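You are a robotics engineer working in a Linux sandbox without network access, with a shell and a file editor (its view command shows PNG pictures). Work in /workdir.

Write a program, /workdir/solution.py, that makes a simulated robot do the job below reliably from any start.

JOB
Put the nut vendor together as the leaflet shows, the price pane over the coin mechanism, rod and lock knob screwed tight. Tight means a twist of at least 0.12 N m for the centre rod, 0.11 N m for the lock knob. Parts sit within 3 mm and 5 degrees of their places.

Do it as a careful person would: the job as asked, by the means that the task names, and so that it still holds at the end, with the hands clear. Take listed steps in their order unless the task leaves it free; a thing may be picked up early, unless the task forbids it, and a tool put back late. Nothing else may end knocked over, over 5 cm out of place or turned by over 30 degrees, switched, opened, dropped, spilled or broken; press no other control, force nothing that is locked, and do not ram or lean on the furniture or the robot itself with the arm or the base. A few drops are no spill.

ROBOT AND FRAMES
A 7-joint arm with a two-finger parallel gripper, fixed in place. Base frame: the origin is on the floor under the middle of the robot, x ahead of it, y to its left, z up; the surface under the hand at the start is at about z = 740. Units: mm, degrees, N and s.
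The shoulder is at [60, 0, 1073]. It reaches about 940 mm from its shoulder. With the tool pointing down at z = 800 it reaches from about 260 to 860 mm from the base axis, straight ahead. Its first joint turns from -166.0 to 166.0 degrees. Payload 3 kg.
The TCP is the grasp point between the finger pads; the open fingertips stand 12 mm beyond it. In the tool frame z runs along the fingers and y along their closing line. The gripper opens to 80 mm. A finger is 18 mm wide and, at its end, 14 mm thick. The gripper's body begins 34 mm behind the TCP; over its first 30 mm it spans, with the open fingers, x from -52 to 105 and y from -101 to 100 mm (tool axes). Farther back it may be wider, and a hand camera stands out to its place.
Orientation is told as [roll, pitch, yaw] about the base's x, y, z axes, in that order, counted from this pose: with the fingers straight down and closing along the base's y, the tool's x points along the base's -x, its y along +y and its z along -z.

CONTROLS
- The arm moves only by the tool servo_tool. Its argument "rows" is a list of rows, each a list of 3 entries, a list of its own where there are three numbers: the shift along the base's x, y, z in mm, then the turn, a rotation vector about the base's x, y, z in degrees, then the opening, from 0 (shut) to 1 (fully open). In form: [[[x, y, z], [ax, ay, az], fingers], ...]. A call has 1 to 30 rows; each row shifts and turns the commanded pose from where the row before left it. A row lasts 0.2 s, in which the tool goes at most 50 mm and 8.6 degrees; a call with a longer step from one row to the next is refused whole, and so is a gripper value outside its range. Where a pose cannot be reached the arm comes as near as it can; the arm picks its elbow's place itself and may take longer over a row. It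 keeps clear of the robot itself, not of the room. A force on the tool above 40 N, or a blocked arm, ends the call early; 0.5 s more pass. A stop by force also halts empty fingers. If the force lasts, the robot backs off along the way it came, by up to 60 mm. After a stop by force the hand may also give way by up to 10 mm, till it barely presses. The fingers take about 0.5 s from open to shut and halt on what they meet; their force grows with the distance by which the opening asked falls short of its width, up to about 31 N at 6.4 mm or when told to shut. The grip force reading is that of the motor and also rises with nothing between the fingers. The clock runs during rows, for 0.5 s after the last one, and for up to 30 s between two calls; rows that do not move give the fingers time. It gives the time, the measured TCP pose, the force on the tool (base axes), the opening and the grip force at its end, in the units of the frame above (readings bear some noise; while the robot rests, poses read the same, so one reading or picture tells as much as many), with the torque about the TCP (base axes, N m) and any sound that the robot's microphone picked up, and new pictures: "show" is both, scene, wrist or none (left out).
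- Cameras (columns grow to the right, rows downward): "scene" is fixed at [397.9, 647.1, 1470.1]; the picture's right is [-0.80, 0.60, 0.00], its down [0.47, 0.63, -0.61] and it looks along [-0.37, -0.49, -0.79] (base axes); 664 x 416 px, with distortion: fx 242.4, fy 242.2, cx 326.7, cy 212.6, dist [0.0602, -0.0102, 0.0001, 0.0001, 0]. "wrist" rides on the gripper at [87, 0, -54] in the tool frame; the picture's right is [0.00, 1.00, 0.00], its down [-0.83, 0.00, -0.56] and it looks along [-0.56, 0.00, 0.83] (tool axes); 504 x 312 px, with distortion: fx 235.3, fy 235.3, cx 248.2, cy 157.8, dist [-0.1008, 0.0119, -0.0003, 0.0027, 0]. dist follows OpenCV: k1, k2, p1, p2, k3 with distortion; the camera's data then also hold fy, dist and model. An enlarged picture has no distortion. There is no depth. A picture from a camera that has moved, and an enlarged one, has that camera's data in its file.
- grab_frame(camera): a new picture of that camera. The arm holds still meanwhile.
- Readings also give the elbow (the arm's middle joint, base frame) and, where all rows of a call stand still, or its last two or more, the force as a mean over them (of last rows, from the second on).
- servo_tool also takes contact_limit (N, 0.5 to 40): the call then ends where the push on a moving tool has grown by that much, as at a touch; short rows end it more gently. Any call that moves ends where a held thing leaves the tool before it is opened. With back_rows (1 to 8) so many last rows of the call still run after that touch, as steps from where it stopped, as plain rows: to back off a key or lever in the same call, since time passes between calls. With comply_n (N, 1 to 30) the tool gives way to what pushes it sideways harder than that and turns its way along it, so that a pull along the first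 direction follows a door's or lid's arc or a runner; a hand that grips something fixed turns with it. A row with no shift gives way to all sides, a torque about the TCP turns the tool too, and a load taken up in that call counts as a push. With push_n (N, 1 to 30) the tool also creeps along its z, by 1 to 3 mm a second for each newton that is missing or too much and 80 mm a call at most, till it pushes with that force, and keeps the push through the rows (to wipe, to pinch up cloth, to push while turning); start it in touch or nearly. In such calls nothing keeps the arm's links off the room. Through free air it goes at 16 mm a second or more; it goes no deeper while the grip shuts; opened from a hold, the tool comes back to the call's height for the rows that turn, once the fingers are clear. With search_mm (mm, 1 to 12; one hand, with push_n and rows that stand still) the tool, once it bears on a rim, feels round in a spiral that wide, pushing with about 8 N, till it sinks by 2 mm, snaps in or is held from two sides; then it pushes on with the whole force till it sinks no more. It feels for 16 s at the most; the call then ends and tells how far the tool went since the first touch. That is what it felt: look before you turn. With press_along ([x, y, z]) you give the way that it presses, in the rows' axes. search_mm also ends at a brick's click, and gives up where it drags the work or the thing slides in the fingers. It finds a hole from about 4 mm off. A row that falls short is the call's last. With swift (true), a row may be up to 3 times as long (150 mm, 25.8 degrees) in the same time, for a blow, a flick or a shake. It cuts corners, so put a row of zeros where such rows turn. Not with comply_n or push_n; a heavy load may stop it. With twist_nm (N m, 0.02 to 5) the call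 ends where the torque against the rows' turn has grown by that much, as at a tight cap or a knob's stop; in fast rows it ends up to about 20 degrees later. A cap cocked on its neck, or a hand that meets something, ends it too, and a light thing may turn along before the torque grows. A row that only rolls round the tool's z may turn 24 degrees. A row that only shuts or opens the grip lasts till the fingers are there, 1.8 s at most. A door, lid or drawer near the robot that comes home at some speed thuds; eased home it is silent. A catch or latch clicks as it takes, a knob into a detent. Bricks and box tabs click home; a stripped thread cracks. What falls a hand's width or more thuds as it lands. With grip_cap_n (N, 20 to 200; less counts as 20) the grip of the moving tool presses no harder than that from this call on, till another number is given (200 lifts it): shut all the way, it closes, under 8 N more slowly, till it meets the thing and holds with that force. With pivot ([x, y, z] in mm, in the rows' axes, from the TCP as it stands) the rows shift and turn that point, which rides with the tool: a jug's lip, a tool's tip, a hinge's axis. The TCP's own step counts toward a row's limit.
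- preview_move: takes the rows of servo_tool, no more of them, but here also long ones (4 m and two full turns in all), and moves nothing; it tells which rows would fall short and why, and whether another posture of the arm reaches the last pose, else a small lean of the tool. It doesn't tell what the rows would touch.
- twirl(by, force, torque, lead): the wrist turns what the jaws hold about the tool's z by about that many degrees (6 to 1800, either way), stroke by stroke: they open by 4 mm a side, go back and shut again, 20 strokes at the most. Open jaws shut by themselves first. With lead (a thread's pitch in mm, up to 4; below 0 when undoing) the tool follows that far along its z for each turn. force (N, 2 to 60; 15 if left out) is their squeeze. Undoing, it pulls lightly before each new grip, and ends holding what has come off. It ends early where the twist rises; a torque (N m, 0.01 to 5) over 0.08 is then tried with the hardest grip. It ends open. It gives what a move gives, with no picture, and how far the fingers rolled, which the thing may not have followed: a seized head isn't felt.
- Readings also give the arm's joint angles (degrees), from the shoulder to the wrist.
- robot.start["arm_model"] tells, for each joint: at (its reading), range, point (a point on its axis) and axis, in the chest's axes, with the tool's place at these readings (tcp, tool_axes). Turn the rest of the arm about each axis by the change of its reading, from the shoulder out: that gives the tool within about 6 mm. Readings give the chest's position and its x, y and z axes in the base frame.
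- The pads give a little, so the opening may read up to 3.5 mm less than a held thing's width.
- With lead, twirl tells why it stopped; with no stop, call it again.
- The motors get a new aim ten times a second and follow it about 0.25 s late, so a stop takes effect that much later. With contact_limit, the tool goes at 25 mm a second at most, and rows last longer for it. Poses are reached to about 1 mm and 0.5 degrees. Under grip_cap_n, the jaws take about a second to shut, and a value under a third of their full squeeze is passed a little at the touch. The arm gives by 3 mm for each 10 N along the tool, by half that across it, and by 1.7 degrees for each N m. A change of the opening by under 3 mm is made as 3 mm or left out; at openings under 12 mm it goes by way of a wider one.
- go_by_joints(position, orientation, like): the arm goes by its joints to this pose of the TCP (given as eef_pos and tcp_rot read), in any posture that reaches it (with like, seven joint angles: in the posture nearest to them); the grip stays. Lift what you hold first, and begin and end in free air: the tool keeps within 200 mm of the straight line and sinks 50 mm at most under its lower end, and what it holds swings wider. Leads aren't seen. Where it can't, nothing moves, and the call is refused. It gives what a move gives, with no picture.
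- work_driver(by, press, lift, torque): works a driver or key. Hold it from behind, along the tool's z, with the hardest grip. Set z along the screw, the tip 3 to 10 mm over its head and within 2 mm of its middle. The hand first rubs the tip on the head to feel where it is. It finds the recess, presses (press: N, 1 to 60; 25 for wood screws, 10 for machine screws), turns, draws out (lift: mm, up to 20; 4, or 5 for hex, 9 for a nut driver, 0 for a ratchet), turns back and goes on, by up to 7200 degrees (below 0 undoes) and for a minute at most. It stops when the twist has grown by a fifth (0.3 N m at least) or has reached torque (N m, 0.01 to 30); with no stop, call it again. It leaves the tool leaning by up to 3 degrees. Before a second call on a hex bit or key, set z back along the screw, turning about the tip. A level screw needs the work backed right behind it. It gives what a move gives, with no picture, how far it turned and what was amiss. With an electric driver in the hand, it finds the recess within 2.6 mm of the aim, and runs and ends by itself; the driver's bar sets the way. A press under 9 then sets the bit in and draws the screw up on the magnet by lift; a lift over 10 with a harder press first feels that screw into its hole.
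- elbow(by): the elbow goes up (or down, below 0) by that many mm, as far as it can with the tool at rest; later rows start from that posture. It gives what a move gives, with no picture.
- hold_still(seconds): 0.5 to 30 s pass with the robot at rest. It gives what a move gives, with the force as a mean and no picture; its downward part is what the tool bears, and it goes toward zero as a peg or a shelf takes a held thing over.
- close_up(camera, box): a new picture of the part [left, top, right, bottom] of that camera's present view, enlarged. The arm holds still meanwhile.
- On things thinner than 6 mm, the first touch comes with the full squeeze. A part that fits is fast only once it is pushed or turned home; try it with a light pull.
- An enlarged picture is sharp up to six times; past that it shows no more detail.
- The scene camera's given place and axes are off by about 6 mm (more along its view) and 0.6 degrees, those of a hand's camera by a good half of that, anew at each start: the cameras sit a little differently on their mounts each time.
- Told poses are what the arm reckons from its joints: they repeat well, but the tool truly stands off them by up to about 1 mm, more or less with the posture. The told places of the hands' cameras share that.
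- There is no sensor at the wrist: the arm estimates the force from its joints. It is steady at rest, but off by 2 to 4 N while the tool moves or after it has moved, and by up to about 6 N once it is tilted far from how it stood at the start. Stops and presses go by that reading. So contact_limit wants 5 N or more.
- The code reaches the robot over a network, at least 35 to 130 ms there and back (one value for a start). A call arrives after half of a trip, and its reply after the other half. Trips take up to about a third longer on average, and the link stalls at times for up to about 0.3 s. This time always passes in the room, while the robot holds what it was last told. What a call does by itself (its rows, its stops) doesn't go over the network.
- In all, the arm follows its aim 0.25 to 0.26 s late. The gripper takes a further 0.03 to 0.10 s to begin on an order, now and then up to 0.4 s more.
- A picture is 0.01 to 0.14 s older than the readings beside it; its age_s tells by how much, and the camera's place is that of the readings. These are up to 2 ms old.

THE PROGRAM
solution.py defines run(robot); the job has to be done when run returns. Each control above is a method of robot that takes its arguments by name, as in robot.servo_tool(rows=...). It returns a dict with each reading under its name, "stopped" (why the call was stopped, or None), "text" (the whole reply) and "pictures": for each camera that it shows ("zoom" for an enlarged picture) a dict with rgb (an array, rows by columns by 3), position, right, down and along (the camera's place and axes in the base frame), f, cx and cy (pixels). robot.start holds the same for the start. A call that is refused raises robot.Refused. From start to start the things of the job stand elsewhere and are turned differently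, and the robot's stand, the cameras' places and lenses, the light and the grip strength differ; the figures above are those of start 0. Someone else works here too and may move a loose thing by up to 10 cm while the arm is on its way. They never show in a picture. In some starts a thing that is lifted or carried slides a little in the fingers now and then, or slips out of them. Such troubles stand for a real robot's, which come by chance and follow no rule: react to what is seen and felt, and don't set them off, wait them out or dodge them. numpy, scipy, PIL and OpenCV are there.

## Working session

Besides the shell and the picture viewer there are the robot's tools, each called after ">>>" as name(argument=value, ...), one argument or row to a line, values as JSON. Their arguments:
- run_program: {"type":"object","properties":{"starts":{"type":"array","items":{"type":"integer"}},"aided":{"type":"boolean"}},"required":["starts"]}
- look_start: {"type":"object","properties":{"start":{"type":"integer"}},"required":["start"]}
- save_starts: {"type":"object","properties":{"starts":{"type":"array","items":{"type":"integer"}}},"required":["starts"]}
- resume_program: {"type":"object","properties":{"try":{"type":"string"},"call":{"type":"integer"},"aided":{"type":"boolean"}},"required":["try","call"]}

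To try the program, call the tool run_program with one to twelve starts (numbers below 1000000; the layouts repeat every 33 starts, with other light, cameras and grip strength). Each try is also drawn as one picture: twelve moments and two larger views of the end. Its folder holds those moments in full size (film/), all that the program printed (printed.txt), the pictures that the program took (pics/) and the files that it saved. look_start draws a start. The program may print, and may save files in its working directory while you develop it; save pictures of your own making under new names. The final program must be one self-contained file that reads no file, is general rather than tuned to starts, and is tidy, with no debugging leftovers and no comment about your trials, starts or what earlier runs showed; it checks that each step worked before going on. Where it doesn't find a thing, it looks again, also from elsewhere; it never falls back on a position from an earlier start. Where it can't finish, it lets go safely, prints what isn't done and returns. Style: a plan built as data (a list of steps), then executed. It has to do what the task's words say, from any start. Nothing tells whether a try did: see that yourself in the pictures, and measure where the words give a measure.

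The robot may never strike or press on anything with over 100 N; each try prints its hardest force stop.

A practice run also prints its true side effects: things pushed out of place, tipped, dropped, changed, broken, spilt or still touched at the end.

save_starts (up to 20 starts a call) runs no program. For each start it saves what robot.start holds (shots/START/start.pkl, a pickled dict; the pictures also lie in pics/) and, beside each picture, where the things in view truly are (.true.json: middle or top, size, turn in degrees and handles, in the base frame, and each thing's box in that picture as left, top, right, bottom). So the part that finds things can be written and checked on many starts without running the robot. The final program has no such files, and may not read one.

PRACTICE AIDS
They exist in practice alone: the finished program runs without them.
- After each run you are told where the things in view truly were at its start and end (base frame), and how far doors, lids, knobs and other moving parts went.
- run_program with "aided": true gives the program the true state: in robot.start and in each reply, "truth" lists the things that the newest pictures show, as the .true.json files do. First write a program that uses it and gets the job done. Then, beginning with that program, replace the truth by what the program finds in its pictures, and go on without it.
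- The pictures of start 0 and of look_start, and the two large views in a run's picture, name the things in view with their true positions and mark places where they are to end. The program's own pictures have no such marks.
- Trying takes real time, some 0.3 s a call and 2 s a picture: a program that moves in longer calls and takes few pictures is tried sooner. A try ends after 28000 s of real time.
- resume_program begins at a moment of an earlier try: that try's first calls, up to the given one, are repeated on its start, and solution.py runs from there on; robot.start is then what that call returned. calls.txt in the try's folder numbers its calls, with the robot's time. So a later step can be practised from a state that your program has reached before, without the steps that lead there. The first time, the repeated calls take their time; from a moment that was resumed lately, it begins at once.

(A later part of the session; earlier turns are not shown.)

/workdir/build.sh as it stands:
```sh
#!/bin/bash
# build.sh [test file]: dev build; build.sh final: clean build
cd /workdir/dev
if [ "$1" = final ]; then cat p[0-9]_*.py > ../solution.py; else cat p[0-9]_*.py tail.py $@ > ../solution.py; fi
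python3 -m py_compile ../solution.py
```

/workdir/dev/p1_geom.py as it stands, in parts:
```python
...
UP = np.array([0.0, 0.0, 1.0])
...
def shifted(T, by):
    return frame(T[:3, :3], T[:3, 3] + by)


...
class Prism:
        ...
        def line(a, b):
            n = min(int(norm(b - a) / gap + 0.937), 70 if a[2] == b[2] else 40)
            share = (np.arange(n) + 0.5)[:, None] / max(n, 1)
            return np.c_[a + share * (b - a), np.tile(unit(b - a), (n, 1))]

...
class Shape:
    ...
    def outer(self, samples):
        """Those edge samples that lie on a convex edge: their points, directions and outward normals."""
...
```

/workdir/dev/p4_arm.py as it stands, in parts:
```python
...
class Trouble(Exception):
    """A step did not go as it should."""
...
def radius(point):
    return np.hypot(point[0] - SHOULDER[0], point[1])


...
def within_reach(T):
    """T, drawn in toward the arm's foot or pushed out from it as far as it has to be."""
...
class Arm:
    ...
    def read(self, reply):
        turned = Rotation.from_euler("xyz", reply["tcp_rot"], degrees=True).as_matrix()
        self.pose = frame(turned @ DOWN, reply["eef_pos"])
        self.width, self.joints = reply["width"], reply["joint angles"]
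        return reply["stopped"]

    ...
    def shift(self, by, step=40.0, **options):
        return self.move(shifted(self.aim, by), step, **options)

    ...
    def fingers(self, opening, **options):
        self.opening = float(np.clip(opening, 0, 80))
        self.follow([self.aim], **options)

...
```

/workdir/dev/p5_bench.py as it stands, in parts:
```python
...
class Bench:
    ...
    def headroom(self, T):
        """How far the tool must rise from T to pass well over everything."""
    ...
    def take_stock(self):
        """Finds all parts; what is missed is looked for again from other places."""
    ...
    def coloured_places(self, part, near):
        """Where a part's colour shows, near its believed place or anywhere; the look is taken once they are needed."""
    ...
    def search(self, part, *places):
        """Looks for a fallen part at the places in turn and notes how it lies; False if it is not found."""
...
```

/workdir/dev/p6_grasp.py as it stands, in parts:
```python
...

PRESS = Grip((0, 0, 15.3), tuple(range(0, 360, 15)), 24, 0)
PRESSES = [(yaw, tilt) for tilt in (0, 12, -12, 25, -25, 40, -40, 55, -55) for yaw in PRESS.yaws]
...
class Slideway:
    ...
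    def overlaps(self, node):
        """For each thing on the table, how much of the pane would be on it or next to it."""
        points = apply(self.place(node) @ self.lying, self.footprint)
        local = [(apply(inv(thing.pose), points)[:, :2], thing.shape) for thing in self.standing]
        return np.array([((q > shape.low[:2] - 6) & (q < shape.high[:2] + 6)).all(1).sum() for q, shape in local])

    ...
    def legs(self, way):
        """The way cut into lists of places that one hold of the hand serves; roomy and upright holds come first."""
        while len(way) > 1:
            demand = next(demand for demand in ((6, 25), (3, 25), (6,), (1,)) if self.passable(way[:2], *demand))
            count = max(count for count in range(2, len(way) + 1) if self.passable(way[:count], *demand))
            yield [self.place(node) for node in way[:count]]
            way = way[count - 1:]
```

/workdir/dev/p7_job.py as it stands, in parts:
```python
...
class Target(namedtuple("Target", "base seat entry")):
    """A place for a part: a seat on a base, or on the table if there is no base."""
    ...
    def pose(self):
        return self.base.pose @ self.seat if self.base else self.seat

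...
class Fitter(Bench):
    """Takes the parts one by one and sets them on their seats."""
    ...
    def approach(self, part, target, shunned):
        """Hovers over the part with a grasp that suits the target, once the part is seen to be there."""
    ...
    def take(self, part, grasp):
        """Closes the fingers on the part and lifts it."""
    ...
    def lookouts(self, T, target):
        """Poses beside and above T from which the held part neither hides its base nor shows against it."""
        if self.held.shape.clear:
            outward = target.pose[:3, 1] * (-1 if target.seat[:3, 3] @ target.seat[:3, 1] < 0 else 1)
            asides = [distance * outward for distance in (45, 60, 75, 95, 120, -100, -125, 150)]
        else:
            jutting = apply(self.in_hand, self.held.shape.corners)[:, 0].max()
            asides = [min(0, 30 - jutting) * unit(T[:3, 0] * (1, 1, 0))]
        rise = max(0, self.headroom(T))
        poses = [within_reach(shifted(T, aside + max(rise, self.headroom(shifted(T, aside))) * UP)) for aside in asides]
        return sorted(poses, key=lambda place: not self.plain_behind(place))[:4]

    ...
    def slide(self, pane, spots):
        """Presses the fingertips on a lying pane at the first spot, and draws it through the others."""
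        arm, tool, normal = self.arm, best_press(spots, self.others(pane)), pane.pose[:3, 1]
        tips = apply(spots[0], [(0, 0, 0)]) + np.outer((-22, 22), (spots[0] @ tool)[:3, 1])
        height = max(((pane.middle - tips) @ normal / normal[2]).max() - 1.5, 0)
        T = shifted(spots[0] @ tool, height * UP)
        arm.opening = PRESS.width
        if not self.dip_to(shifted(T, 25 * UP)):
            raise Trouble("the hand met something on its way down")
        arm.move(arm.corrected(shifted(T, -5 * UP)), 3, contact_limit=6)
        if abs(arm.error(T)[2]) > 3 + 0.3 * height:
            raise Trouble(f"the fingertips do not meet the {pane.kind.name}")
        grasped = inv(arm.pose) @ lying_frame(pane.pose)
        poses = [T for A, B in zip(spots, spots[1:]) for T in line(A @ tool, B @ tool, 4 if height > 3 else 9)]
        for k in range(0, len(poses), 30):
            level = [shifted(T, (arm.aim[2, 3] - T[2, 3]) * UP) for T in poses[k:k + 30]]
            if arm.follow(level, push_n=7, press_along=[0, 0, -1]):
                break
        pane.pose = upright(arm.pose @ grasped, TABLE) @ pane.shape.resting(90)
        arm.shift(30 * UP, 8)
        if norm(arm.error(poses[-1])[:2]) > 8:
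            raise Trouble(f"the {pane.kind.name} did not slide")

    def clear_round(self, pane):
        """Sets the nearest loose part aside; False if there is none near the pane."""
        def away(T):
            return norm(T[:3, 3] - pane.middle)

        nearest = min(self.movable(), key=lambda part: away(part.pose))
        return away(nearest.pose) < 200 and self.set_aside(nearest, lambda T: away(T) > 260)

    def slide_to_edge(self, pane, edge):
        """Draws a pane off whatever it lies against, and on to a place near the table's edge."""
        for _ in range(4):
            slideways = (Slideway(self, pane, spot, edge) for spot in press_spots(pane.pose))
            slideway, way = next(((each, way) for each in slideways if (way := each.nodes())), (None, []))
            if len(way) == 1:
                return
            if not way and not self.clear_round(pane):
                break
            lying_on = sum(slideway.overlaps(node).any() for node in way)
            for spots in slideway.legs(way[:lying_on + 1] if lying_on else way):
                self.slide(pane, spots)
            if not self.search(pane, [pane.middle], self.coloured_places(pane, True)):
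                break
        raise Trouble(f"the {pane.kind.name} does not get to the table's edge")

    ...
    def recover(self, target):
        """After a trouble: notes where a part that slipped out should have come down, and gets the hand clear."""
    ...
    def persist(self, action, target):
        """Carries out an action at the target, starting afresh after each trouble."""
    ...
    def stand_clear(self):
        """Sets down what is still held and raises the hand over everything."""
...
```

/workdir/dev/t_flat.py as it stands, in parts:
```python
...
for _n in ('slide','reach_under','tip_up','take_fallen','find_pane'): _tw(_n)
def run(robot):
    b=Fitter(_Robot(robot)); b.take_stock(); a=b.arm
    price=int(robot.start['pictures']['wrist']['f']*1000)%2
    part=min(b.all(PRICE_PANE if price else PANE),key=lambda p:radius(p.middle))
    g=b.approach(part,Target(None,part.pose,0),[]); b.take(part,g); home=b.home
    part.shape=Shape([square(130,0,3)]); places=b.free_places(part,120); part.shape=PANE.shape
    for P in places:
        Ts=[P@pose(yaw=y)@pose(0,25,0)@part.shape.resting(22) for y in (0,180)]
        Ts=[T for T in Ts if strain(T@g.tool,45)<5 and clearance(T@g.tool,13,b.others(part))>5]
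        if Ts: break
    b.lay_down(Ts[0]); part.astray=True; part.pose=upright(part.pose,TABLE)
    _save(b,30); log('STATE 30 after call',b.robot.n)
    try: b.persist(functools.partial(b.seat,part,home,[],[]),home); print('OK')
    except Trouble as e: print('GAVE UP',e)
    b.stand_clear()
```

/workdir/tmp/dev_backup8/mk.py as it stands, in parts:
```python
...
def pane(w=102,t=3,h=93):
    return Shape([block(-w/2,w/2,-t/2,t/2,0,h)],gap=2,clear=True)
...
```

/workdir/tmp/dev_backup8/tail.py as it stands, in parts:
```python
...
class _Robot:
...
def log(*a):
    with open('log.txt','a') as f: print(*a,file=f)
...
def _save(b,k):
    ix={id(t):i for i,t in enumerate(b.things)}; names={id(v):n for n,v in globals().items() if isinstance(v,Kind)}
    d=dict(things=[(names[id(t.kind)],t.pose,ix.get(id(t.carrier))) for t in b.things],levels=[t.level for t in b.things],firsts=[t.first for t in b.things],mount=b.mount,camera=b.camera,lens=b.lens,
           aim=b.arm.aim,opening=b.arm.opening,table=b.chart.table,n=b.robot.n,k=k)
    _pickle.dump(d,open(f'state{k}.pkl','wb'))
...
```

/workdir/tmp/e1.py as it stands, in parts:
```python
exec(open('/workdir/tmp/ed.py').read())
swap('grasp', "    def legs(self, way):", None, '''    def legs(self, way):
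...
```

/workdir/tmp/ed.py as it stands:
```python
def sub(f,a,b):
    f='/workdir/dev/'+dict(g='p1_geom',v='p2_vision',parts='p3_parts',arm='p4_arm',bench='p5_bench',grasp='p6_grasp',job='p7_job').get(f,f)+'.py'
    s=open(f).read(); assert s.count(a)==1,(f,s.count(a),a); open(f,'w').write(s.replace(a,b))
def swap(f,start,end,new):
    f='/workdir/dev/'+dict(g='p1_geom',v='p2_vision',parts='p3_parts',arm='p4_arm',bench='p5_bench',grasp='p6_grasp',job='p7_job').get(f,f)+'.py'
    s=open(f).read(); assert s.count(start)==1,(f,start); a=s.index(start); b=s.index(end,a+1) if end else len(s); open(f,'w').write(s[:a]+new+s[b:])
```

```bash
cd /workdir && for s in 5 9; do grep -v "^     *[0-9]* \(inspect\|calibrate\|match_fallen\|inhand\)\|unwind\|    end" runs/047_start$s/log.txt | cut -c1-200 | sed -n 1,48p; echo; done; sed -n '/^9[2-5] /p;/^10[6-9] /p;/^11[1-8] /p' runs/047_start0/arm.txt | cut -c1-330
```

```text
    58 recheck PANE_RACK 0.92/802 at [536.4 -65.5 740.1] -94.8 d [-1.18 -0.53  0.13] [ 0.  0. -0.]
  #58 approach cost 2.9 at(0, 0, 89) tilt 0 skew 0 tw 93>93 st 376 early 0
  #61 take width 2.3 F[-1.1 -1.5 -0.1]
  #61 lay_down lean -0>22 tilt 0>-0 grip (0, 0, 89) at [655. -52. 741.]
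STATE 30 after call 67
  #67 > find_pane
    fallen 73 PANE 60 0.28/1041 lean 74 [663.8 -59.4  17.2] place [696. -56.   0.]
    fallen 73 PANE 76 0.79/1112 lean 90 [697.6 -56.5   1.8] place [696. -56.   0.]
    fallen 73 PANE 90 0.79/1112 lean 90 [697.6 -56.5   1.8] place [696. -56.   0.]
  #77 search SEARCH clear pane True lean 90 [698. -57.   2.] carrier None
  #77 < find_pane belief [697.6 -56.5 741.8] -94.7 F [-1.4  0.5  0.4] truth ('clear pane', [698.0, -56.0, 741.0], 85.0, 90)
  #78 > take_fallen
  #78 > slide
  #80 dip_to True 84
   #81 stop: stopped in row 11: the force on the tool changed by as much as was ask
  #83 < slide belief [769.3 -57.7 741.5] -94.7 F [-0.9  0.1 -0.8] truth ('clear pane', [770.0, -58.0, 741.0], 85.0, 90)
  #84 > slide
  #86 dip_to True 148
   #87 stop: stopped in row 9: the force on the tool changed by as much as was aske
  #89 < slide belief [ 839.5 -128.3  741.5] -79.8 F [-1.7 -0.4  1.2] truth ('clear pane', [839.0, -131.0, 741.0], 92.0, 90)
  #90 > slide
  #92 dip_to True 84
   #93 stop: stopped in row 9: the force on the tool changed by as much as was aske
  #95 < slide belief [ 814.5 -296.1  741.5] -64.9 F [-0.7 -0.9 -0.9] truth ('clear pane', [815.0, -300.0, 741.0], 93.0, 90)
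  #96 > slide
  #98 dip_to True 84
   #99 stop: stopped in row 9: the force on the tool changed by as much as was aske
  #101 < slide belief [ 741.8 -343.8  741.5] -64.6 F [-1.9  0.7  0.5] truth ('clear pane', [743.0, -347.0, 741.0], 93.0, 90)
  #102 > slide
  #104 dip_to True 84
   #105 stop: stopped in row 9: the force on the tool changed by as much as was aske
  #109 < slide belief [ 309.1 -390.   741.5] -94.8 F [-2.2 -1.2  1. ] truth ('clear pane', [310.0, -396.0, 741.0], 82.0, 90)
    fallen 112 PANE 60 0.76/1110 lean 90 [ 309.8 -395.8    1.6] place [ 309. -390.    0.]
    fallen 112 PANE 76 0.66/1112 lean 88 [ 309.8 -395.7    3.3] place [ 309. -390.    0.]
    fallen 112 PANE 90 0.76/1112 lean 90 [ 309.8 -395.8    1.5] place [ 309. -390.    0.]
  #116 search SEARCH clear pane True lean 90 [ 310. -396.    2.] carrier None
    118 hang_over TABLE_EDGE 0.97/33 at [ 231.5 -377.   740. ] -89.5 d [-0.96 18.54  0.  ] [-0.   0.   0.7]
  #118 > slide
  #120 dip_to True 84
   #121 stop: stopped in row 10: the force on the tool changed by as much as was ask
  #123 < slide belief [ 253.6 -396.2  741.5] -90.0 F [-2.  -1.4 -0.5] truth ('clear pane', [254.0, -396.0, 741.0], 90.0, 90)
  #124 > reach_under
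  #126 dip_to True 61
  #126 < reach_under belief [ 253.6 -396.2  741.5] -90.0 F [-0.9 -1.3  1.6] truth ('clear pane', [254.0, -396.0, 741.0], 90.0, 90)
  #130 take width 2.3 F[ 0.3 -0.6  0.2]
  #131 < take_fallen belief [ 320.  -396.   843.4] -134.9 F [-0.9  0.2  1.1] truth ('clear pane', [320.0, -397.0, 840.0], 90.0, 179)
    143 recheck PANE_RACK 0.98/874 at [536.4 -65.1 740.3] -94.9 d [0.01 0.45 0.31] [-0.  -0.  -0.1]
    145 recheck PANE_RACK 0.41/802 at [535.2 -65.  740. ] -94.6 d [-1.25  0.06  0.03] [0.  0.  0.3]

    63 recheck PANE_RACK 0.87/802 at [526.2 383.3 741.1] 132.7 d [0.84 0.07 1.12] [ 0.  0. -0.]
  #63 approach cost 2.9 at(0, 0, 89) tilt 0 skew 0 tw 93>93 st 499 early 0
  #66 take width 2.3 F[-0.7  0.9 -1.3]
  #66 lay_down lean -0>22 tilt -0>0 grip (0, 0, 89) at [363. 264. 741.]
   #69 stop: stopped in row 11: the force on the tool changed by as much as was ask
STATE 30 after call 72
  #72 > find_pane
    fallen 78 PANE 60 0.57/1108 lean 90 [386.2 230.7   1.6] place [388. 232.   0.]
    fallen 78 PANE 76 0.58/1112 lean 90 [386.2 230.7   2.1] place [388. 232.   0.]
    fallen 78 PANE 90 0.58/1112 lean 90 [386.2 230.8   2.2] place [388. 232.   0.]
  #82 search SEARCH clear pane True lean 90 [386. 231.   2.] carrier None
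  #82 < find_pane belief [386.2 230.7 742.1] -145.7 F [-1.7 -1.1  0.3] truth ('clear pane', [387.0, 230.0, 741.0], -146.0, 90)
  #83 > take_fallen
    87 recheck KNOB 0.98/99 at [271.  337.2 740.5] 49.9 d [ 0.4  -0.05  0.5 ] [-0.1  0.  -0. ]
  #87 approach cost 2.7 at(0, 0, 15) tilt 0 skew 0 tw -1>8 st 329 early 0
    90 take KNOB 1.00/99 at [270.7 337.4 741. ] 49.7 d [-0.47  0.41  0.41] [-0.2  0.  -0. ]
  #91 take width 27.0 F[-0.9  1.2 -0.6]
  #98 land [-0.01  0.01  0.34 -0.05  0.09  0.13]
   #99 stop: stopped in row 4: the force on the tool changed by as much as was aske
  #99 insert left 1.1 off(0, 0) F[-2.4 -0.3  1.2]
  #102 set_aside ASIDE lock knob True [164. 386. 750.]
  #102 < take_fallen belief [386.2 230.7 742.1] -145.7 F [-0.8  1.4 -0.4] truth ('clear pane', [387.0, 230.0, 741.0], -146.0, 90)

92 238.6 dip_to/move servo_tool 9 at[59.1, 561.2, 783.7] rot[0.0, -0.1, -14.7] q[102, 32, -11, 123, 12, 26, 96] F[1.0, -0.2, 3.6] M[-0.07, 0.06, 0.08] w24.2 joints allow a turn about the tool's z of: [30.0, -350.0]
93 241.7 slide/move servo_tool 11 at[58.4, 561.2, 755.2] rot[0.0, -0.1, -14.6] q[101, 36, -9, 122, 13, 24, 96] F[1.7, -0.1, 1.9] M[0.03, 0.13, 0.0] w24.2 joints allow a turn about the tool's z of: [40.0, -350.0] | stopped in row 11: the force on the tool changed by as much as was asked; the commanded pose now lies on the row's l
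94 243.1 g/slide servo_tool 4 at[59.7, 528.7, 755.0] rot[0.0, 0.2, -14.6] q[100, 32, -9, 129, 14, 20, 94] F[-0.2, 3.2, 7.6] M[-0.17, -0.01, 0.06] w24.2 joints allow a turn about the tool's z of: [40.0, -360.0]
95 244.5 shift/move servo_tool 4 at[59.4, 527.3, 782.3] rot[0.0, 0.1, -14.7] q[102, 28, -10, 130, 13, 22, 96] F[0.1, -0.2, -0.2] M[-0.18, -0.15, 0.13] w24.2 joints allow a turn about the tool's z of: [30.0, -360.0]
106 302.2 dip_to/move servo_tool 9 at[70.0, 538.9, 779.7] rot[-0.2, 0.0, 0.3] q[103, 30, -13, 128, 16, 24, 78] F[0.4, 0.9, 1.8] M[-0.04, 0.1, 0.21] w24.2 joints allow a turn about the tool's z of: [50.0, -340.0]
107 305.4 slide/move servo_tool 10 at[71.2, 540.3, 755.2] rot[-0.1, 0.0, 0.2] q[102, 34, -11, 126, 17, 22, 77] F[0.5, -0.6, 3.0] M[-0.11, 0.1, 0.12] w24.2 joints allow a turn about the tool's z of: [50.0, -340.0] | stopped in row 10: the force on the tool changed by as much as was asked; the commanded pose now lies on the row's 
108 307.6 g/slide servo_tool 8 at[24.2, 492.8, 755.3] rot[0.3, -0.1, -0.4] q[107, 29, -10, 136, 18, 16, 82] F[0.4, 1.5, 4.1] M[-0.05, 0.01, 0.06] w24.2 joints allow a turn about the tool's z of: [50.0, -350.0]
109 309.0 shift/move servo_tool 4 at[23.6, 491.4, 782.0] rot[0.3, 0.0, -0.4] q[109, 25, -12, 137, 16, 19, 83] F[0.6, 0.5, 0.3] M[0.11, 0.06, -0.17] w24.2 joints allow a turn about the tool's z of: [40.0, -350.0]
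111 316.0 dip_to/travel servo_tool 30 at[-39.8, 429.3, 837.1] rot[-70.2, 0.1, 134.5] q[123, 20, 1, 146, -95, 69, 75] F[4.4, 0.6, 0.1] M[-0.04, 0.06, 0.35] w79.7 joints allow a turn about the tool's z of: [40.0, -120.0]
112 316.9 dip_to/travel servo_tool 1 at[-39.2, 428.9, 830.1] rot[-70.1, 0.1, 134.5] q[123, 22, 1, 145, -96, 69, 76] F[2.1, 2.1, -0.3] M[-0.05, 0.13, 0.1] w79.7 joints allow a turn about the tool's z of: [40.0, -130.0]
113 319.8 dip_to/move servo_tool 6 at[-39.4, 429.1, 784.2] rot[-70.1, 0.1, 134.5] q[111, 31, 13, 142, -100, 75, 80] F[3.8, 2.1, 0.5] M[0.04, -0.01, 0.25] w79.7 joints allow a turn about the tool's z of: [40.0, -40.0]
115 322.4 take/close_on servo_tool 8 at[-9.2, 460.1, 772.3] rot[-70.1, 0.1, 134.5] q[108, 34, 10, 139, -106, 73, 80] F[2.5, 0.7, -0.3] M[-0.12, -0.2, 0.19] w79.7 joints allow a turn about the tool's z of: [40.0, -90.0]
116 323.6 close_on/fingers servo_tool 1 at[-9.2, 460.2, 772.5] rot[-70.1, 0.1, 134.5] q[108, 34, 10, 139, -106, 73, 80] F[2.6, 0.6, -0.3] M[-0.12, -0.16, 0.2] w2.2 joints allow a turn about the tool's z of: [40.0, -90.0]
117 325.7 shift/move servo_tool 7 at[-9.1, 459.4, 797.3] rot[-70.1, 0.1, 134.5] q[107, 29, 10, 141, -105, 72, 78] F[3.2, 1.5, -2.5] M[0.12, -0.12, 0.09] w2.2 joints allow a turn about the tool's z of: [40.0, -180.0]
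118 330.4 go_above/travel servo_tool 20 at[61.5, 528.6, 887.0] rot[-0.2, -0.1, 134.8] q[70, 14, 19, 132, -8, 35, -39] F[1.1, -0.1, 1.9] M[-0.12, 0.01, 0.04] w2.2 joints allow a turn about the tool's z of: [170.0, -200.0]
```

```bash
cd /workdir && python3 - <<'EOF'
exec(open('/workdir/tmp/ed.py').read())
sub('grasp','tuple(range(0, 360, 15)), 24, 0)','tuple(range(0, 360, 15)), 38, 0)')
sub('job','push_n=7,','push_n=11,')
sub('job','np.outer((-22, 22), (spots[0] @ tool)[:3, 1])','np.outer((-30, 30), (spots[0] @ tool)[:3, 1])')
swap('job','''            if len(way) == 1:
                return
''','''        raise Trouble(f"the {pane.kind.name} does not get to the table's edge")''','''            if len(way) == 1:
                return
            if way:
                lying_on = sum(slideway.overlaps(node).any() for node in way)
                for spots in slideway.legs(way[:lying_on + 1] if lying_on else way):
                    self.slide(pane, spots)
            if not (self.search(pane, [pane.middle], self.coloured_places(pane, True)) if way else self.clear_round(pane)):
                break
''')
sub('job','''        rise = max(0, self.headroom(T))
        poses = [within_reach(shifted(T, aside + max(rise, self.headroom(shifted(T, aside))) * UP)) for aside in asides]
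''','''        rises = [max(0, *map(self.headroom, [T, *line(T, shifted(T, aside), 25)])) for aside in asides]
        poses = [within_reach(shifted(T, aside + rise * UP)) for aside, rise in zip(asides, rises)]
''')
EOF
python3 - <<'EOF'
s=open('/workdir/dev/t_flat.py').read()
head=s[:s.index('def run(robot)')]
open('/workdir/dev/t_watch.py','w').write(head)
open('/workdir/dev/t_flat.py','w').write(s[s.index('def run(robot)'):])
open('/workdir/dev/t_lean.py','w').write('''def run(robot):
    b=Fitter(_Robot(robot)); b.take_stock(); a=b.arm
    rng=np.random.default_rng(int(robot.start['pictures']['wrist']['f']*1000))
    panes=sorted([t for t in b.things if t.shape.clear],key=lambda p:radius(p.middle))
    for j,part in enumerate((panes[1],panes[2],panes[1])):
        try:
            g=b.approach(part,Target(None,part.pose,0),[])
            if not g: continue
            b.take(part,g); home=b.home
            a.shift(rng.uniform(0,40)*UP+part.pose[:3,1]*rng.choice([-1,1])*rng.uniform(4,12),8)
            a.fingers(9); b.gripped=1000; b.recover(home)
            _save(b,30+j); log('STATE',30+j,'after call',b.robot.n)
            b.persist(functools.partial(b.seat,part,home,[],[]),home); print('OK',j)
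        except Trouble as e: print('GAVE UP',j,e); break
    b.stand_clear()
''')
EOF
./build.sh t_watch.py t_lean.py
```

```text
(no output)
```

>>> run_program(
  starts=[5,9,2,12],
  aided=true,
)

```text
start 5: the program ran to its end; ended at 813 s after 481 calls; force stops 0; side effects: none; picture: runs/048_start5/film.png
truly, at the start (base frame, mm): coin drawer middle [738.0, -199.0, 775.0], turned 87.0 degrees; coin mechanism middle [348.0, -289.0, 762.0], turned 126.0 degrees; hopper deck middle [498.0, 288.0, 761.0], turned -155.0 degrees; portion wheel middle [328.0, -58.0, 752.0], turned 31.0 degrees; portion sleeve middle [445.0, 487.0, 750.0], turned -147.0 degrees; portion sleeve middle [435.0, 579.0, 750.0], turned 82.0 degrees; portion sleeve middle [296.0, 627.0, 750.0], turned -165.0 degrees; chute cover middle [348.0, 412.0, 750.0], turned 25.0 degrees; corner post middle [505.0, -225.0, 800.0], turned -93.0 degrees; corner post middle [502.0, -281.0, 800.0], turned -93.0 degrees; corner post middle [555.0, -228.0, 800.0], turned -93.0 degrees; corner post middle [552.0, -284.0, 800.0], turned -93.0 degrees; clear pane middle [593.0, -70.0, 791.0], turned -95.0 degrees; clear pane middle [557.0, -67.0, 791.0], turned -95.0 degrees; clear pane middle [521.0, -64.0, 791.0], turned -95.0 degrees; price pane middle [486.0, -61.0, 791.0], turned -95.0 degrees
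truly, at the end (base frame, mm): coin drawer middle [738.0, -199.0, 775.0], turned 87.0 degrees; coin mechanism middle [348.0, -289.0, 762.0], turned 126.0 degrees; hopper deck middle [498.0, 288.0, 761.0], turned -155.0 degrees; portion wheel middle [328.0, -58.0, 752.0], turned 31.0 degrees; portion sleeve middle [445.0, 487.0, 750.0], turned -147.0 degrees; portion sleeve middle [296.0, 627.0, 750.0], turned -165.0 degrees; chute cover middle [348.0, 412.0, 750.0], turned 25.0 degrees; corner post middle [505.0, -225.0, 800.0], turned -93.0 degrees; corner post middle [502.0, -281.0, 800.0], turned -93.0 degrees; corner post middle [555.0, -228.0, 800.0], turned -93.0 degrees; corner post middle [552.0, -284.0, 800.0], turned -93.0 degrees; clear pane middle [593.0, -70.0, 791.0], turned -95.0 degrees; clear pane middle [559.0, -68.0, 791.0], turned -95.0 degrees; clear pane middle [522.0, -65.0, 789.0], turned -95.0 degrees; price pane middle [481.0, -61.0, 791.0], turned -95.0 degrees; centre rod middle [453.0, -251.0, 800.0], turned -93.0 degrees
OK 0
OK 1
GAVE UP 2 the fingers did not close on the clear pane

start 9: the program ran to its end; ended at 789 s after 434 calls; force stops 0; side effects: none; picture: runs/048_start9/film.png
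truly, at the start (base frame, mm): coin drawer middle [627.0, 26.0, 775.0], turned 21.0 degrees; coin mechanism middle [490.0, 99.0, 762.0], turned 9.0 degrees; hopper deck middle [258.0, 646.0, 761.0], turned -147.0 degrees; portion wheel middle [154.0, 524.0, 752.0], turned 116.0 degrees; portion sleeve middle [79.0, 479.0, 750.0], turned 111.0 degrees; portion sleeve middle [-9.0, 564.0, 750.0], turned -41.0 degrees; portion sleeve middle [-53.0, 680.0, 750.0], turned 164.0 degrees; chute cover middle [-46.0, 826.0, 750.0], turned -36.0 degrees; corner post middle [693.0, 357.0, 800.0], turned -58.0 degrees; corner post middle [722.0, 309.0, 800.0], turned -58.0 degrees; corner post middle [735.0, 383.0, 800.0], turned -58.0 degrees; corner post middle [765.0, 335.0, 800.0], turned -58.0 degrees; clear pane middle [568.0, 421.0, 791.0], turned -47.0 degrees; clear pane middle [541.0, 397.0, 791.0], turned -47.0 degrees; clear pane middle [515.0, 372.0, 791.0], turned -47.0 degrees; price pane middle [488.0, 348.0, 791.0], turned -47.0 degrees
truly, at the end (base frame, mm): coin drawer middle [627.0, 26.0, 775.0], turned 21.0 degrees; coin mechanism middle [490.0, 99.0, 762.0], turned 9.0 degrees; hopper deck middle [258.0, 646.0, 761.0], turned -147.0 degrees; portion wheel middle [154.0, 524.0, 752.0], turned 116.0 degrees; portion sleeve middle [79.0, 479.0, 750.0], turned 111.0 degrees; portion sleeve middle [-9.0, 564.0, 750.0], turned -41.0 degrees; portion sleeve middle [-53.0, 680.0, 750.0], turned 164.0 degrees; chute cover middle [-46.0, 826.0, 750.0], turned -36.0 degrees; corner post middle [693.0, 357.0, 800.0], turned -58.0 degrees; corner post middle [722.0, 309.0, 800.0], turned -58.0 degrees; corner post middle [735.0, 383.0, 800.0], turned -58.0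 degrees; corner post middle [765.0, 335.0, 800.0], turned -58.0 degrees; clear pane middle [568.0, 421.0, 791.0], turned -47.0 degrees; clear pane middle [538.0, 394.0, 789.0], turned -47.0 degrees; clear pane middle [511.0, 369.0, 791.0], turned -47.0 degrees; price pane middle [489.0, 348.0, 791.0], turned -47.0 degrees
OK 0
GAVE UP 1 the fingers did not close on the clear pane

start 2: the program ran to its end; ended at 469 s after 264 calls; force stops 0; side effects: none; picture: runs/048_start2/film.png
truly, at the start (base frame, mm): coin drawer middle [844.0, 381.0, 775.0], turned -62.0 degrees; coin mechanism middle [641.0, -45.0, 762.0], turned -2.0 degrees; hopper deck middle [501.0, 476.0, 761.0], turned -144.0 degrees; portion wheel middle [326.0, 302.0, 752.0], turned 50.0 degrees; portion sleeve middle [348.0, 465.0, 750.0], turned -132.0 degrees; portion sleeve middle [163.0, 446.0, 750.0], turned -113.0 degrees; portion sleeve middle [150.0, 560.0, 750.0], turned -8.0 degrees; chute cover middle [264.0, 409.0, 750.0], turned 56.0 degrees; corner post middle [791.0, 0.0, 800.0], turned -26.0 degrees; corner post middle [841.0, -24.0, 800.0], turned -26.0 degrees; corner post middle [812.0, 45.0, 800.0], turned -26.0 degrees; corner post middle [863.0, 21.0, 800.0], turned -26.0 degrees; clear pane middle [734.0, 184.0, 791.0], turned -43.0 degrees; clear pane middle [710.0, 157.0, 791.0], turned -43.0 degrees; clear pane middle [685.0, 131.0, 791.0], turned -43.0 degrees; price pane middle [660.0, 105.0, 791.0], turned -43.0 degrees
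truly, at the end (base frame, mm): coin drawer middle [844.0, 381.0, 775.0], turned -62.0 degrees; coin mechanism middle [641.0, -45.0, 762.0], turned -2.0 degrees; hopper deck middle [501.0, 476.0, 761.0], turned -144.0 degrees; portion wheel middle [326.0, 302.0, 752.0], turned 50.0 degrees; portion sleeve middle [348.0, 465.0, 750.0], turned -132.0 degrees; portion sleeve middle [163.0, 446.0, 750.0], turned -113.0 degrees; portion sleeve middle [150.0, 560.0, 750.0], turned -8.0 degrees; chute cover middle [264.0, 409.0, 750.0], turned 56.0 degrees; corner post middle [729.0, -118.0, 795.0], turned -10.0 degrees; corner post middle [841.0, -24.0, 800.0], turned -26.0 degrees; corner post middle [422.0, 169.0, 795.0], turned 26.0 degrees; corner post middle [863.0, 21.0, 800.0], turned -26.0 degrees; clear pane middle [746.0, 194.0, 791.0], turned -43.0 degrees; clear pane middle [722.0, 168.0, 791.0], turned -43.0 degrees; clear pane middle [698.0, 141.0, 789.0], turned -43.0 degrees; price pane middle [671.0, 112.0, 791.0], turned -43.0 degrees
GAVE UP 0 the fingers did not close on the clear pane

start 12: the program ran to its end; ended at 502 s after 250 calls; force stops 0; side effects: none; picture: runs/048_start12/film.png
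truly, at the start (base frame, mm): coin drawer middle [394.0, -662.0, 775.0], turned 170.0 degrees; coin mechanism middle [56.0, -827.0, 762.0], turned -161.0 degrees; hopper deck middle [516.0, -373.0, 761.0], turned 96.0 degrees; portion wheel middle [259.0, -148.0, 752.0], turned 164.0 degrees; portion sleeve middle [156.0, -257.0, 750.0], turned -119.0 degrees; portion sleeve middle [425.0, 19.0, 750.0], turned 2.0 degrees; portion sleeve middle [366.0, -19.0, 750.0], turned -57.0 degrees; chute cover middle [450.0, -117.0, 750.0], turned -57.0 degrees; corner post middle [55.0, -617.0, 800.0], turned -133.0 degrees; corner post middle [17.0, -658.0, 800.0], turned -133.0 degrees; corner post middle [92.0, -651.0, 800.0], turned -133.0 degrees; corner post middle [53.0, -692.0, 800.0], turned -133.0 degrees; clear pane middle [205.0, -560.0, 791.0], turned -129.0 degrees; clear pane middle [177.0, -537.0, 791.0], turned -129.0 degrees; clear pane middle [149.0, -514.0, 791.0], turned -129.0 degrees; price pane middle [121.0, -492.0, 791.0], turned -129.0 degrees
truly, at the end (base frame, mm): coin drawer middle [394.0, -662.0, 775.0], turned 170.0 degrees; coin mechanism middle [56.0, -827.0, 762.0], turned -161.0 degrees; hopper deck middle [516.0, -373.0, 761.0], turned 96.0 degrees; portion wheel middle [259.0, -148.0, 752.0], turned 164.0 degrees; portion sleeve middle [156.0, -257.0, 750.0], turned -119.0 degrees; portion sleeve middle [425.0, 19.0, 750.0], turned 2.0 degrees; portion sleeve middle [366.0, -19.0, 750.0], turned -57.0 degrees; chute cover middle [450.0, -117.0, 750.0], turned -57.0 degrees; corner post middle [55.0, -617.0, 800.0], turned -133.0 degrees; corner post middle [17.0, -658.0, 800.0], turned -133.0 degrees; corner post middle [92.0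, -651.0, 800.0], turned -133.0 degrees; corner post middle [53.0, -692.0, 800.0], turned -133.0 degrees; clear pane middle [206.0, -561.0, 791.0], turned -129.0 degrees; clear pane middle [176.0, -537.0, 792.0], turned -129.0 degrees; clear pane middle [150.0, -515.0, 791.0], turned 51.0 degrees; price pane middle [117.0, -489.0, 791.0], turned -129.0 degrees
OK 0
OK 1
OK 2
```

```bash
cd /workdir && cat > tmp/pl.sh <<'EOF'
#!/bin/bash
# pl.sh RUN: pane recovery log
grep -h "STATE\|DROP\|TROUBLE\|< \|SEARCH\|sits\|JAM\|ASIDE\|SEEK\|SLIDE\|REFUSED\|40 N" /workdir/runs/$1/log.txt | sed 's/ F \[[^]]*\]//; s/belief //; s/  */ /g' | cut -c1-150
EOF
chmod +x tmp/pl.sh; for s in 5 9 2 12; do echo "== $s"; tmp/pl.sh 048_start$s | head -34; done
```

```text
== 5
STATE 30 after call 65
 #69 search SEARCH clear pane False lean -0 [520. -64. 52.] carrier pane rack
 #77 < find_pane [494.2 -61.8 800.9] -92.5 truth ('clear pane', [493.0, -62.0, 803.0], -95.0, 22)
 #81 < tip_up [511.3 -62.6 806.1] 180.0 truth ('clear pane', [498.0, -62.0, 805.0], -95.0, 16)
 #85 < take_fallen [511.4 -62.7 831.4] 157.3 truth ('clear pane', [512.0, -63.0, 832.0], -94.0, 0)
 102 sits PANE 0.56/243 at [518.5 -64. 744.7] -95.0 d [-0.65 0.15 -0.36] [-0.1 0.3 -0.3]
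 102 sits PANE 0.61/309 at [518.5 -64.1 748.1] -95.0 d [-0.66 0.07 0.06] [-0.5 0.4 -0.2]
 102 sits PANE 0.58/320 at [518.4 -64.6 750.5] -95.0 d [-0.73 -0.42 -0.5 ] [-0.5 0.4 -0.2]
 102 sits PANE 0.56/326 at [518.5 -64. 755.1] -95.0 d [-0.69 0.12 0.12] [-0.3 0.4 -0.2]
 #102 sits True
STATE 31 after call 111
 #115 search SEARCH clear pane False lean -0 [555. -67. 52.] carrier pane rack
 #123 < find_pane [573.4 -67.7 801.6] 85.1 truth ('clear pane', [573.0, -67.0, 800.0], -95.0, 31)
 #127 < tip_up [549.3 -65.6 806.1] 180.0 truth ('clear pane', [568.0, -67.0, 802.0], -95.0, 26)
 #131 < take_fallen [549.3 -65. 831.5] -4.9 truth ('clear pane', [549.0, -65.0, 832.0], -95.0, 0)
 151 sits PANE 0.54/254 at [554.4 -66.7 745.1] -94.8 d [-0.65 0.38 -0.33] [-0.1 0.5 -0.1]
 151 sits PANE 0.64/356 at [554.4 -66.8 748.1] -94.7 d [-0.61 0.27 -0.33] [ 0.3 0.4 -0. ]
 151 sits PANE 0.63/368 at [554.4 -67. 750.8] -94.7 d [-0.62 0.09 -0.65] [ 0.1 0.4 -0. ]
 151 sits PANE 0.60/364 at [554.3 -68.1 754.8] -94.7 d [-0.72 -1.04 -0.64] [-0.3 0.4 0. ]
 153 sits PANE 0.53/235 at [555.2 -67.6 745.4] -94.8 d [ 0.12 -0.53 -0.04] [-0.6 -0. -0.1]
 153 sits PANE 0.55/234 at [555. -68.1 748.4] -94.8 d [-0.05 -1.08 -0.02] [-1. -0. -0.1]
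 153 sits PANE 0.56/198 at [555.1 -65.8 751.6] -94.8 d [0.01 1.3 0.2 ] [-0. -0.1 -0.1]
 153 sits PANE 0.54/202 at [554.8 -66.5 755.5] -94.8 d [-0.21 0.58 0.11] [ 0. -0.1 -0.1]
 #153 sits True
STATE 32 after call 162
 #166 search SEARCH clear pane False lean -0 [520. -64. 51.] carrier pane rack
 #200 search SEARCH clear pane False lean -0 [519. -64. 51.] carrier pane rack
 #200 < find_pane [519. -63.9 791. ] 77.8 truth ('clear pane', [522.0, -65.0, 789.0], -95.0, 53)
 202 sits PANE 0.00/0 at [519. -63.9 744.5] -94.7 d [0. 0. 0.] [0. 0. 0.]
 202 sits PANE 0.00/0 at [519. -63.9 747.5] -94.7 d [0. 0. 0.] [0. 0. 0.]
 202 sits PANE 0.00/0 at [519. -63.9 750.5] -94.7 d [0. 0. 0.] [0. 0. 0.]
 202 sits PANE 0.00/0 at [519. -63.9 754.5] -94.7 d [0. 0. 0.] [0. 0. 0.]
 204 sits PANE 0.37/148 at [518.4 -63.1 744.7] -94.7 d [-0.56 0.75 0.19] [-0.3 0.9 -0. ]
 204 sits PANE 0.40/253 at [519.2 -63.4 747.4] -94.7 d [ 0.17 0.47 -0.03] [-0. 0.3 -0. ]
== 9
STATE 30 after call 72
 #76 search SEARCH clear pane False lean 0 [513. 371. 51.] carrier pane rack
 #84 < find_pane [532.9 390. 802.1] 132.2 truth ('clear pane', [534.0, 390.0, 804.0], -47.0, 20)
TROUBLE there is no way to grasp the fallen clear pane
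 #85 < tip_up [521.1 379.3 806.1] 180.0 truth ('clear pane', [534.0, 390.0, 804.0], -47.0, 20)
 #86 < take_fallen [521.1 379.3 806.1] 180.0 truth ('clear pane', [534.0, 390.0, 804.0], -47.0, 20)
 #93 search SEARCH clear pane False lean 0 [521. 379. 66.] carrier None
 #101 < find_pane [531.5 388.3 800.7] 132.4 truth ('clear pane', [534.0, 390.0, 804.0], -47.0, 20)
 #107 < tip_up [519.6 377.5 806.1] 180.0 truth ('clear pane', [530.0, 386.0, 806.0], -47.0, 13)
 #111 < take_fallen [520. 377.7 831.5] 134.0 truth ('clear pane', [521.0, 378.0, 832.0], -46.0, 1)
 130 sits PANE 0.60/276 at [513.4 372.5 745.8] 132.5 d [0.96 1.66 0.82] [ 0.5 -1.7 -0.1]
 130 sits PANE 0.62/303 at [513.6 371.8 748.4] 132.8 d [1.12 0.9 0.34] [ 0.7 -1.2 0.2]
 130 sits PANE 0.64/305 at [513.4 372. 751.2] 132.7 d [0.94 1.16 0.23] [ 1. -0.9 0.2]
 130 sits PANE 0.63/305 at [513.7 371.7 754.5] 132.8 d [ 1.26 0.81 -0.5 ] [ 1.3 -0.6 0.2]
 #130 sits True
STATE 31 after call 139
 #143 search SEARCH clear pane False lean -0 [539. 395. 52.] carrier pane rack
 #177 search SEARCH clear pane False lean -0 [539. 395. 52.] carrier pane rack
 #177 < find_pane [538.8 395.3 791.7] -76.7 truth ('clear pane', [538.0, 394.0, 789.0], -47.0, 53)
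 179 sits PANE 0.00/0 at [538.9 395.3 745.2] 132.6 d [0. 0. 0.] [0. 0. 0.]
 179 sits PANE 0.00/0 at [538.9 395.3 748.2] 132.6 d [0. 0. 0.] [0. 0. 0.]
 179 sits PANE 0.00/0 at [538.9 395.3 751.2] 132.6 d [0. 0. 0.] [0. 0. 0.]
 179 sits PANE 0.00/0 at [538.9 395.3 755.2] 132.6 d [0. 0. 0.] [0. 0. 0.]
 181 sits PANE 0.42/144 at [535.7 394.8 745.6] 132.6 d [-3.15 -0.54 0.39] [-1.6 1.8 -0. ]
 181 sits PANE 0.39/277 at [538.6 395.6 748.3] 132.6 d [-0.33 0.32 0.04] [-0.4 0.6 -0. ]
 181 sits PANE 0.41/246 at [538.3 395.8 751.4] 132.6 d [-0.62 0.51 0.16] [-0.6 0.4 -0. ]
 181 sits PANE 0.45/243 at [538.4 395.6 755.5] 132.6 d [-0.51 0.23 0.22] [-0.7 0.3 -0. ]
 #181 sits False
TROUBLE the fingers did not close on the clear pane
 #191 search SEARCH clear pane False lean 0 [539. 395. 52.] carrier pane rack
 #225 search SEARCH clear pane False lean -0 [538. 395. 51.] carrier pane rack
 #225 < find_pane [538.4 395.3 791.5] -98.0 truth ('clear pane', [538.0, 394.0, 789.0], -47.0, 53)
 229 sits PANE 0.12/245 at [537.7 395.2 745. ] 134.0 d [-1.66 -0.52 -0.12] [-0. 1.4 1.3]
 229 sits PANE 0.21/282 at [538. 395.9 748.6] 133.0 d [-1.4 0.19 0.47] [0.5 0.7 0.4]
== 2
STATE 30 after call 68
 #72 search SEARCH clear pane False lean -0 [684. 129. 51.] carrier pane rack
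 #103 search SEARCH clear pane False lean 0 [683. 129. 51.] carrier pane rack
 #103 < find_pane [683.5 129.2 790.8] -11.5 truth ('clear pane', [686.0, 131.0, 789.0], -43.0, 53)
 105 sits PANE 0.00/0 at [683.5 129.2 744.3] -43.0 d [0. 0. 0.] [0. 0. 0.]
 105 sits PANE 0.00/0 at [683.5 129.2 747.3] -43.0 d [0. 0. 0.] [0. 0. 0.]
 105 sits PANE 0.00/0 at [683.5 129.2 750.3] -43.0 d [0. 0. 0.] [0. 0. 0.]
 105 sits PANE 0.00/0 at [683.5 129.2 754.3] -43.0 d [0. 0. 0.] [0. 0. 0.]
 107 sits PANE 0.02/106 at [683.8 129. 744.5] -43.0 d [ 0.32 -0.27 0.13] [0.4 0.5 0.1]
 107 sits PANE 0.02/160 at [684.7 130.1 747.5] -43.0 d [1.23 0.89 0.14] [ 1. -0.3 0. ]
 107 sits PANE 0.06/161 at [683.4 129.5 750.4] -43.2 d [-0.1 0.25 0.05] [ 0.4 0.3 -0.1]
 107 sits PANE 0.06/159 at [683.4 129.1 754.3] -43.1 d [-0.09 -0.13 -0.02] [ 0.2 -0.1 -0.1]
 #107 sits False
TROUBLE the fingers did not close on the clear pane
 #117 search SEARCH clear pane False lean 0 [684. 130. 51.] carrier pane rack
 #125 < find_pane [695.9 141.1 801.4] 137.8 truth ('clear pane', [686.0, 131.0, 789.0], -43.0, 53)
 #150 set_aside ASIDE post True [423. 169. 795.]
 #170 set_aside ASIDE post True [ 730. -118. 795.]
TROUBLE the clear pane does not get to the table's edge
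 #170 < take_fallen [695.9 141.1 801.4] 137.8 truth ('clear pane', [686.0, 131.0, 789.0], -43.0, 53)
 #177 search SEARCH clear pane False lean -47 [696. 141. 61.] carrier None
 #185 < find_pane [667.5 110.4 800.8] -43.2 truth ('price pane', [657.0, 101.0, 791.0], -43.0, 5)
 #191 < tip_up [680.9 124.6 806.1] 180.0 truth ('clear pane', [686.0, 131.0, 789.0], -43.0, 53)
TROUBLE the fingers did not close on the clear pane
 #194 < take_fallen [680.9 124.6 806.1] 180.0 truth ('clear pane', [686.0, 131.0, 789.0], -43.0, 53)
 #201 search SEARCH clear pane False lean 0 [681. 125. 66.] carrier None
 #209 < find_pane [672. 115.4 798. ] -42.9 truth ('price pane', [659.0, 103.0, 791.0], -43.0, 0)
 #215 < tip_up [685.9 130.3 806.1] 180.0 truth ('clear pane', [691.0, 135.0, 788.0], -42.0, 54)
TROUBLE the fingers did not close on the clear pane
 #218 < take_fallen [685.9 130.3 806.1] 180.0 truth ('clear pane', [691.0, 135.0, 789.0], -42.0, 53)
 #225 search SEARCH clear pane False lean 0 [686. 130. 66.] carrier None
 #233 < find_pane [700.6 145.2 800.7] 138.9 truth ('clear pane', [691.0, 135.0, 789.0], -42.0, 53)
TROUBLE the clear pane does not get to the table's edge
 #236 < take_fallen [700.6 145.2 800.7] 138.9 truth ('clear pane', [691.0, 135.0, 789.0], -42.0, 53)
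== 12
STATE 30 after call 76
 #80 search SEARCH clear pane False lean 0 [ 148. -513. 51.] carrier pane rack
 #88 < find_pane [ 168. -529. 802.5] 50.1 truth ('clear pane', [169.0, -531.0, 804.0], -129.0, 20)
 #92 < tip_up [ 155.7 -518.7 806.1] 180.0 truth ('clear pane', [165.0, -527.0, 805.0], -129.0, 14)
 #96 < take_fallen [ 155.9 -518.5 831.7] -64.1 truth ('clear pane', [155.0, -519.0, 832.0], -128.0, 0)
 116 sits PANE 0.42/214 at [ 149.5 -512.6 744.1] -129.7 d [ 1.41 0.02 -0.94] [-0.3 -0.3 -0.3]
 116 sits PANE 0.60/292 at [ 147.8 -511.7 747.5] -129.5 d [-0.31 0.92 -0.57] [ 0.9 0.6 -0.2]
 116 sits PANE 0.62/296 at [ 147.1 -512.7 751.1] -129.3 d [-1. -0.08 -0.01] [0.2 0.4 0.1]
 116 sits PANE 0.61/301 at [ 147.2 -512.7 755. ] -129.3 d [-0.95 -0.08 -0.04] [0.6 0.1 0.1]
 118 sits PANE 0.49/163 at [ 148.2 -512. 745.2] -129.3 d [0.07 0.57 0.08] [ 0.7 -0.4 0. ]
 118 sits PANE 0.30/212 at [ 149. -512.2 748.8] -129.3 d [0.91 0.37 0.68] [ 0.3 -0.7 0.1]
 118 sits PANE 0.32/212 at [ 148.7 -512.3 751.2] -129.3 d [0.6 0.25 0.12] [ 0.2 -0.3 0.1]
 118 sits PANE 0.34/215 at [ 148.3 -512.5 755.1] -129.3 d [0.15 0.13 0.05] [-0.3 0.2 0. ]
 #118 sits False
TROUBLE the clear pane does not sit on its seat
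 123 sits PANE 0.62/148 at [ 149. -513.7 744.9] -129.6 d [ 1.42 -1.77 -0.02] [-1.8 -0.7 -0.4]
 123 sits PANE 0.70/220 at [ 147.9 -512. 748.6] -129.2 d [ 0.33 -0.08 0.7 ] [-0.7 -0.3 0.1]
 123 sits PANE 0.65/252 at [ 148.4 -511.3 751.6] -129.1 d [0.85 0.61 0.67] [ 0.1 -1. 0.1]
 123 sits PANE 0.62/262 at [ 148.1 -511.6 755.6] -129.2 d [0.54 0.31 0.74] [ 0.1 -1. 0.1]
 #123 sits True
STATE 31 after call 132
 #154 search SEARCH clear pane False lean 0 [ 176. -535. 52.] carrier pane rack
 #162 < find_pane [ 194.8 -550.7 800.6] 50.2 truth ('clear pane', [195.0, -552.0, 803.0], -129.0, 23)
 #166 < tip_up [ 180.7 -538.9 806.1] 180.0 truth ('clear pane', [191.0, -549.0, 805.0], -129.0, 17)
 #170 < take_fallen [ 180.2 -538.6 831.6] 95.6 truth ('clear pane', [179.0, -540.0, 832.0], -129.0, 0)
 187 sits PANE 0.65/247 at [ 176.8 -533.4 743.3] 50.2 d [ 0.6 1.95 -1.64] [ 0.8 0.3 -0.5]
 187 sits PANE 0.59/360 at [ 176. -534.7 747.9] 50.0 d [-0.18 0.62 0.02] [ 0.4 -0.2 -0.7]
 187 sits PANE 0.59/355 at [ 176.1 -534.7 751. ] 50.0 d [-0.12 0.67 0.12] [ 0.4 -0.2 -0.7]
 187 sits PANE 0.59/360 at [ 175.9 -534.9 755.3] 50.0 d [-0.33 0.42 0.39] [ 0.5 -0.3 -0.7]
 #187 sits True
STATE 32 after call 196
 #200 search SEARCH clear pane False lean -0 [ 148. -513. 51.] carrier pane rack
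 #208 < find_pane [ 129.5 -495.9 800.9] -129.1 truth ('clear pane', [128.0, -496.0, 803.0], 51.0, 23)
 #214 < tip_up [ 143.5 -507.3 806.1] 180.0 truth ('clear pane', [132.0, -499.0, 805.0], 51.0, 17)
```

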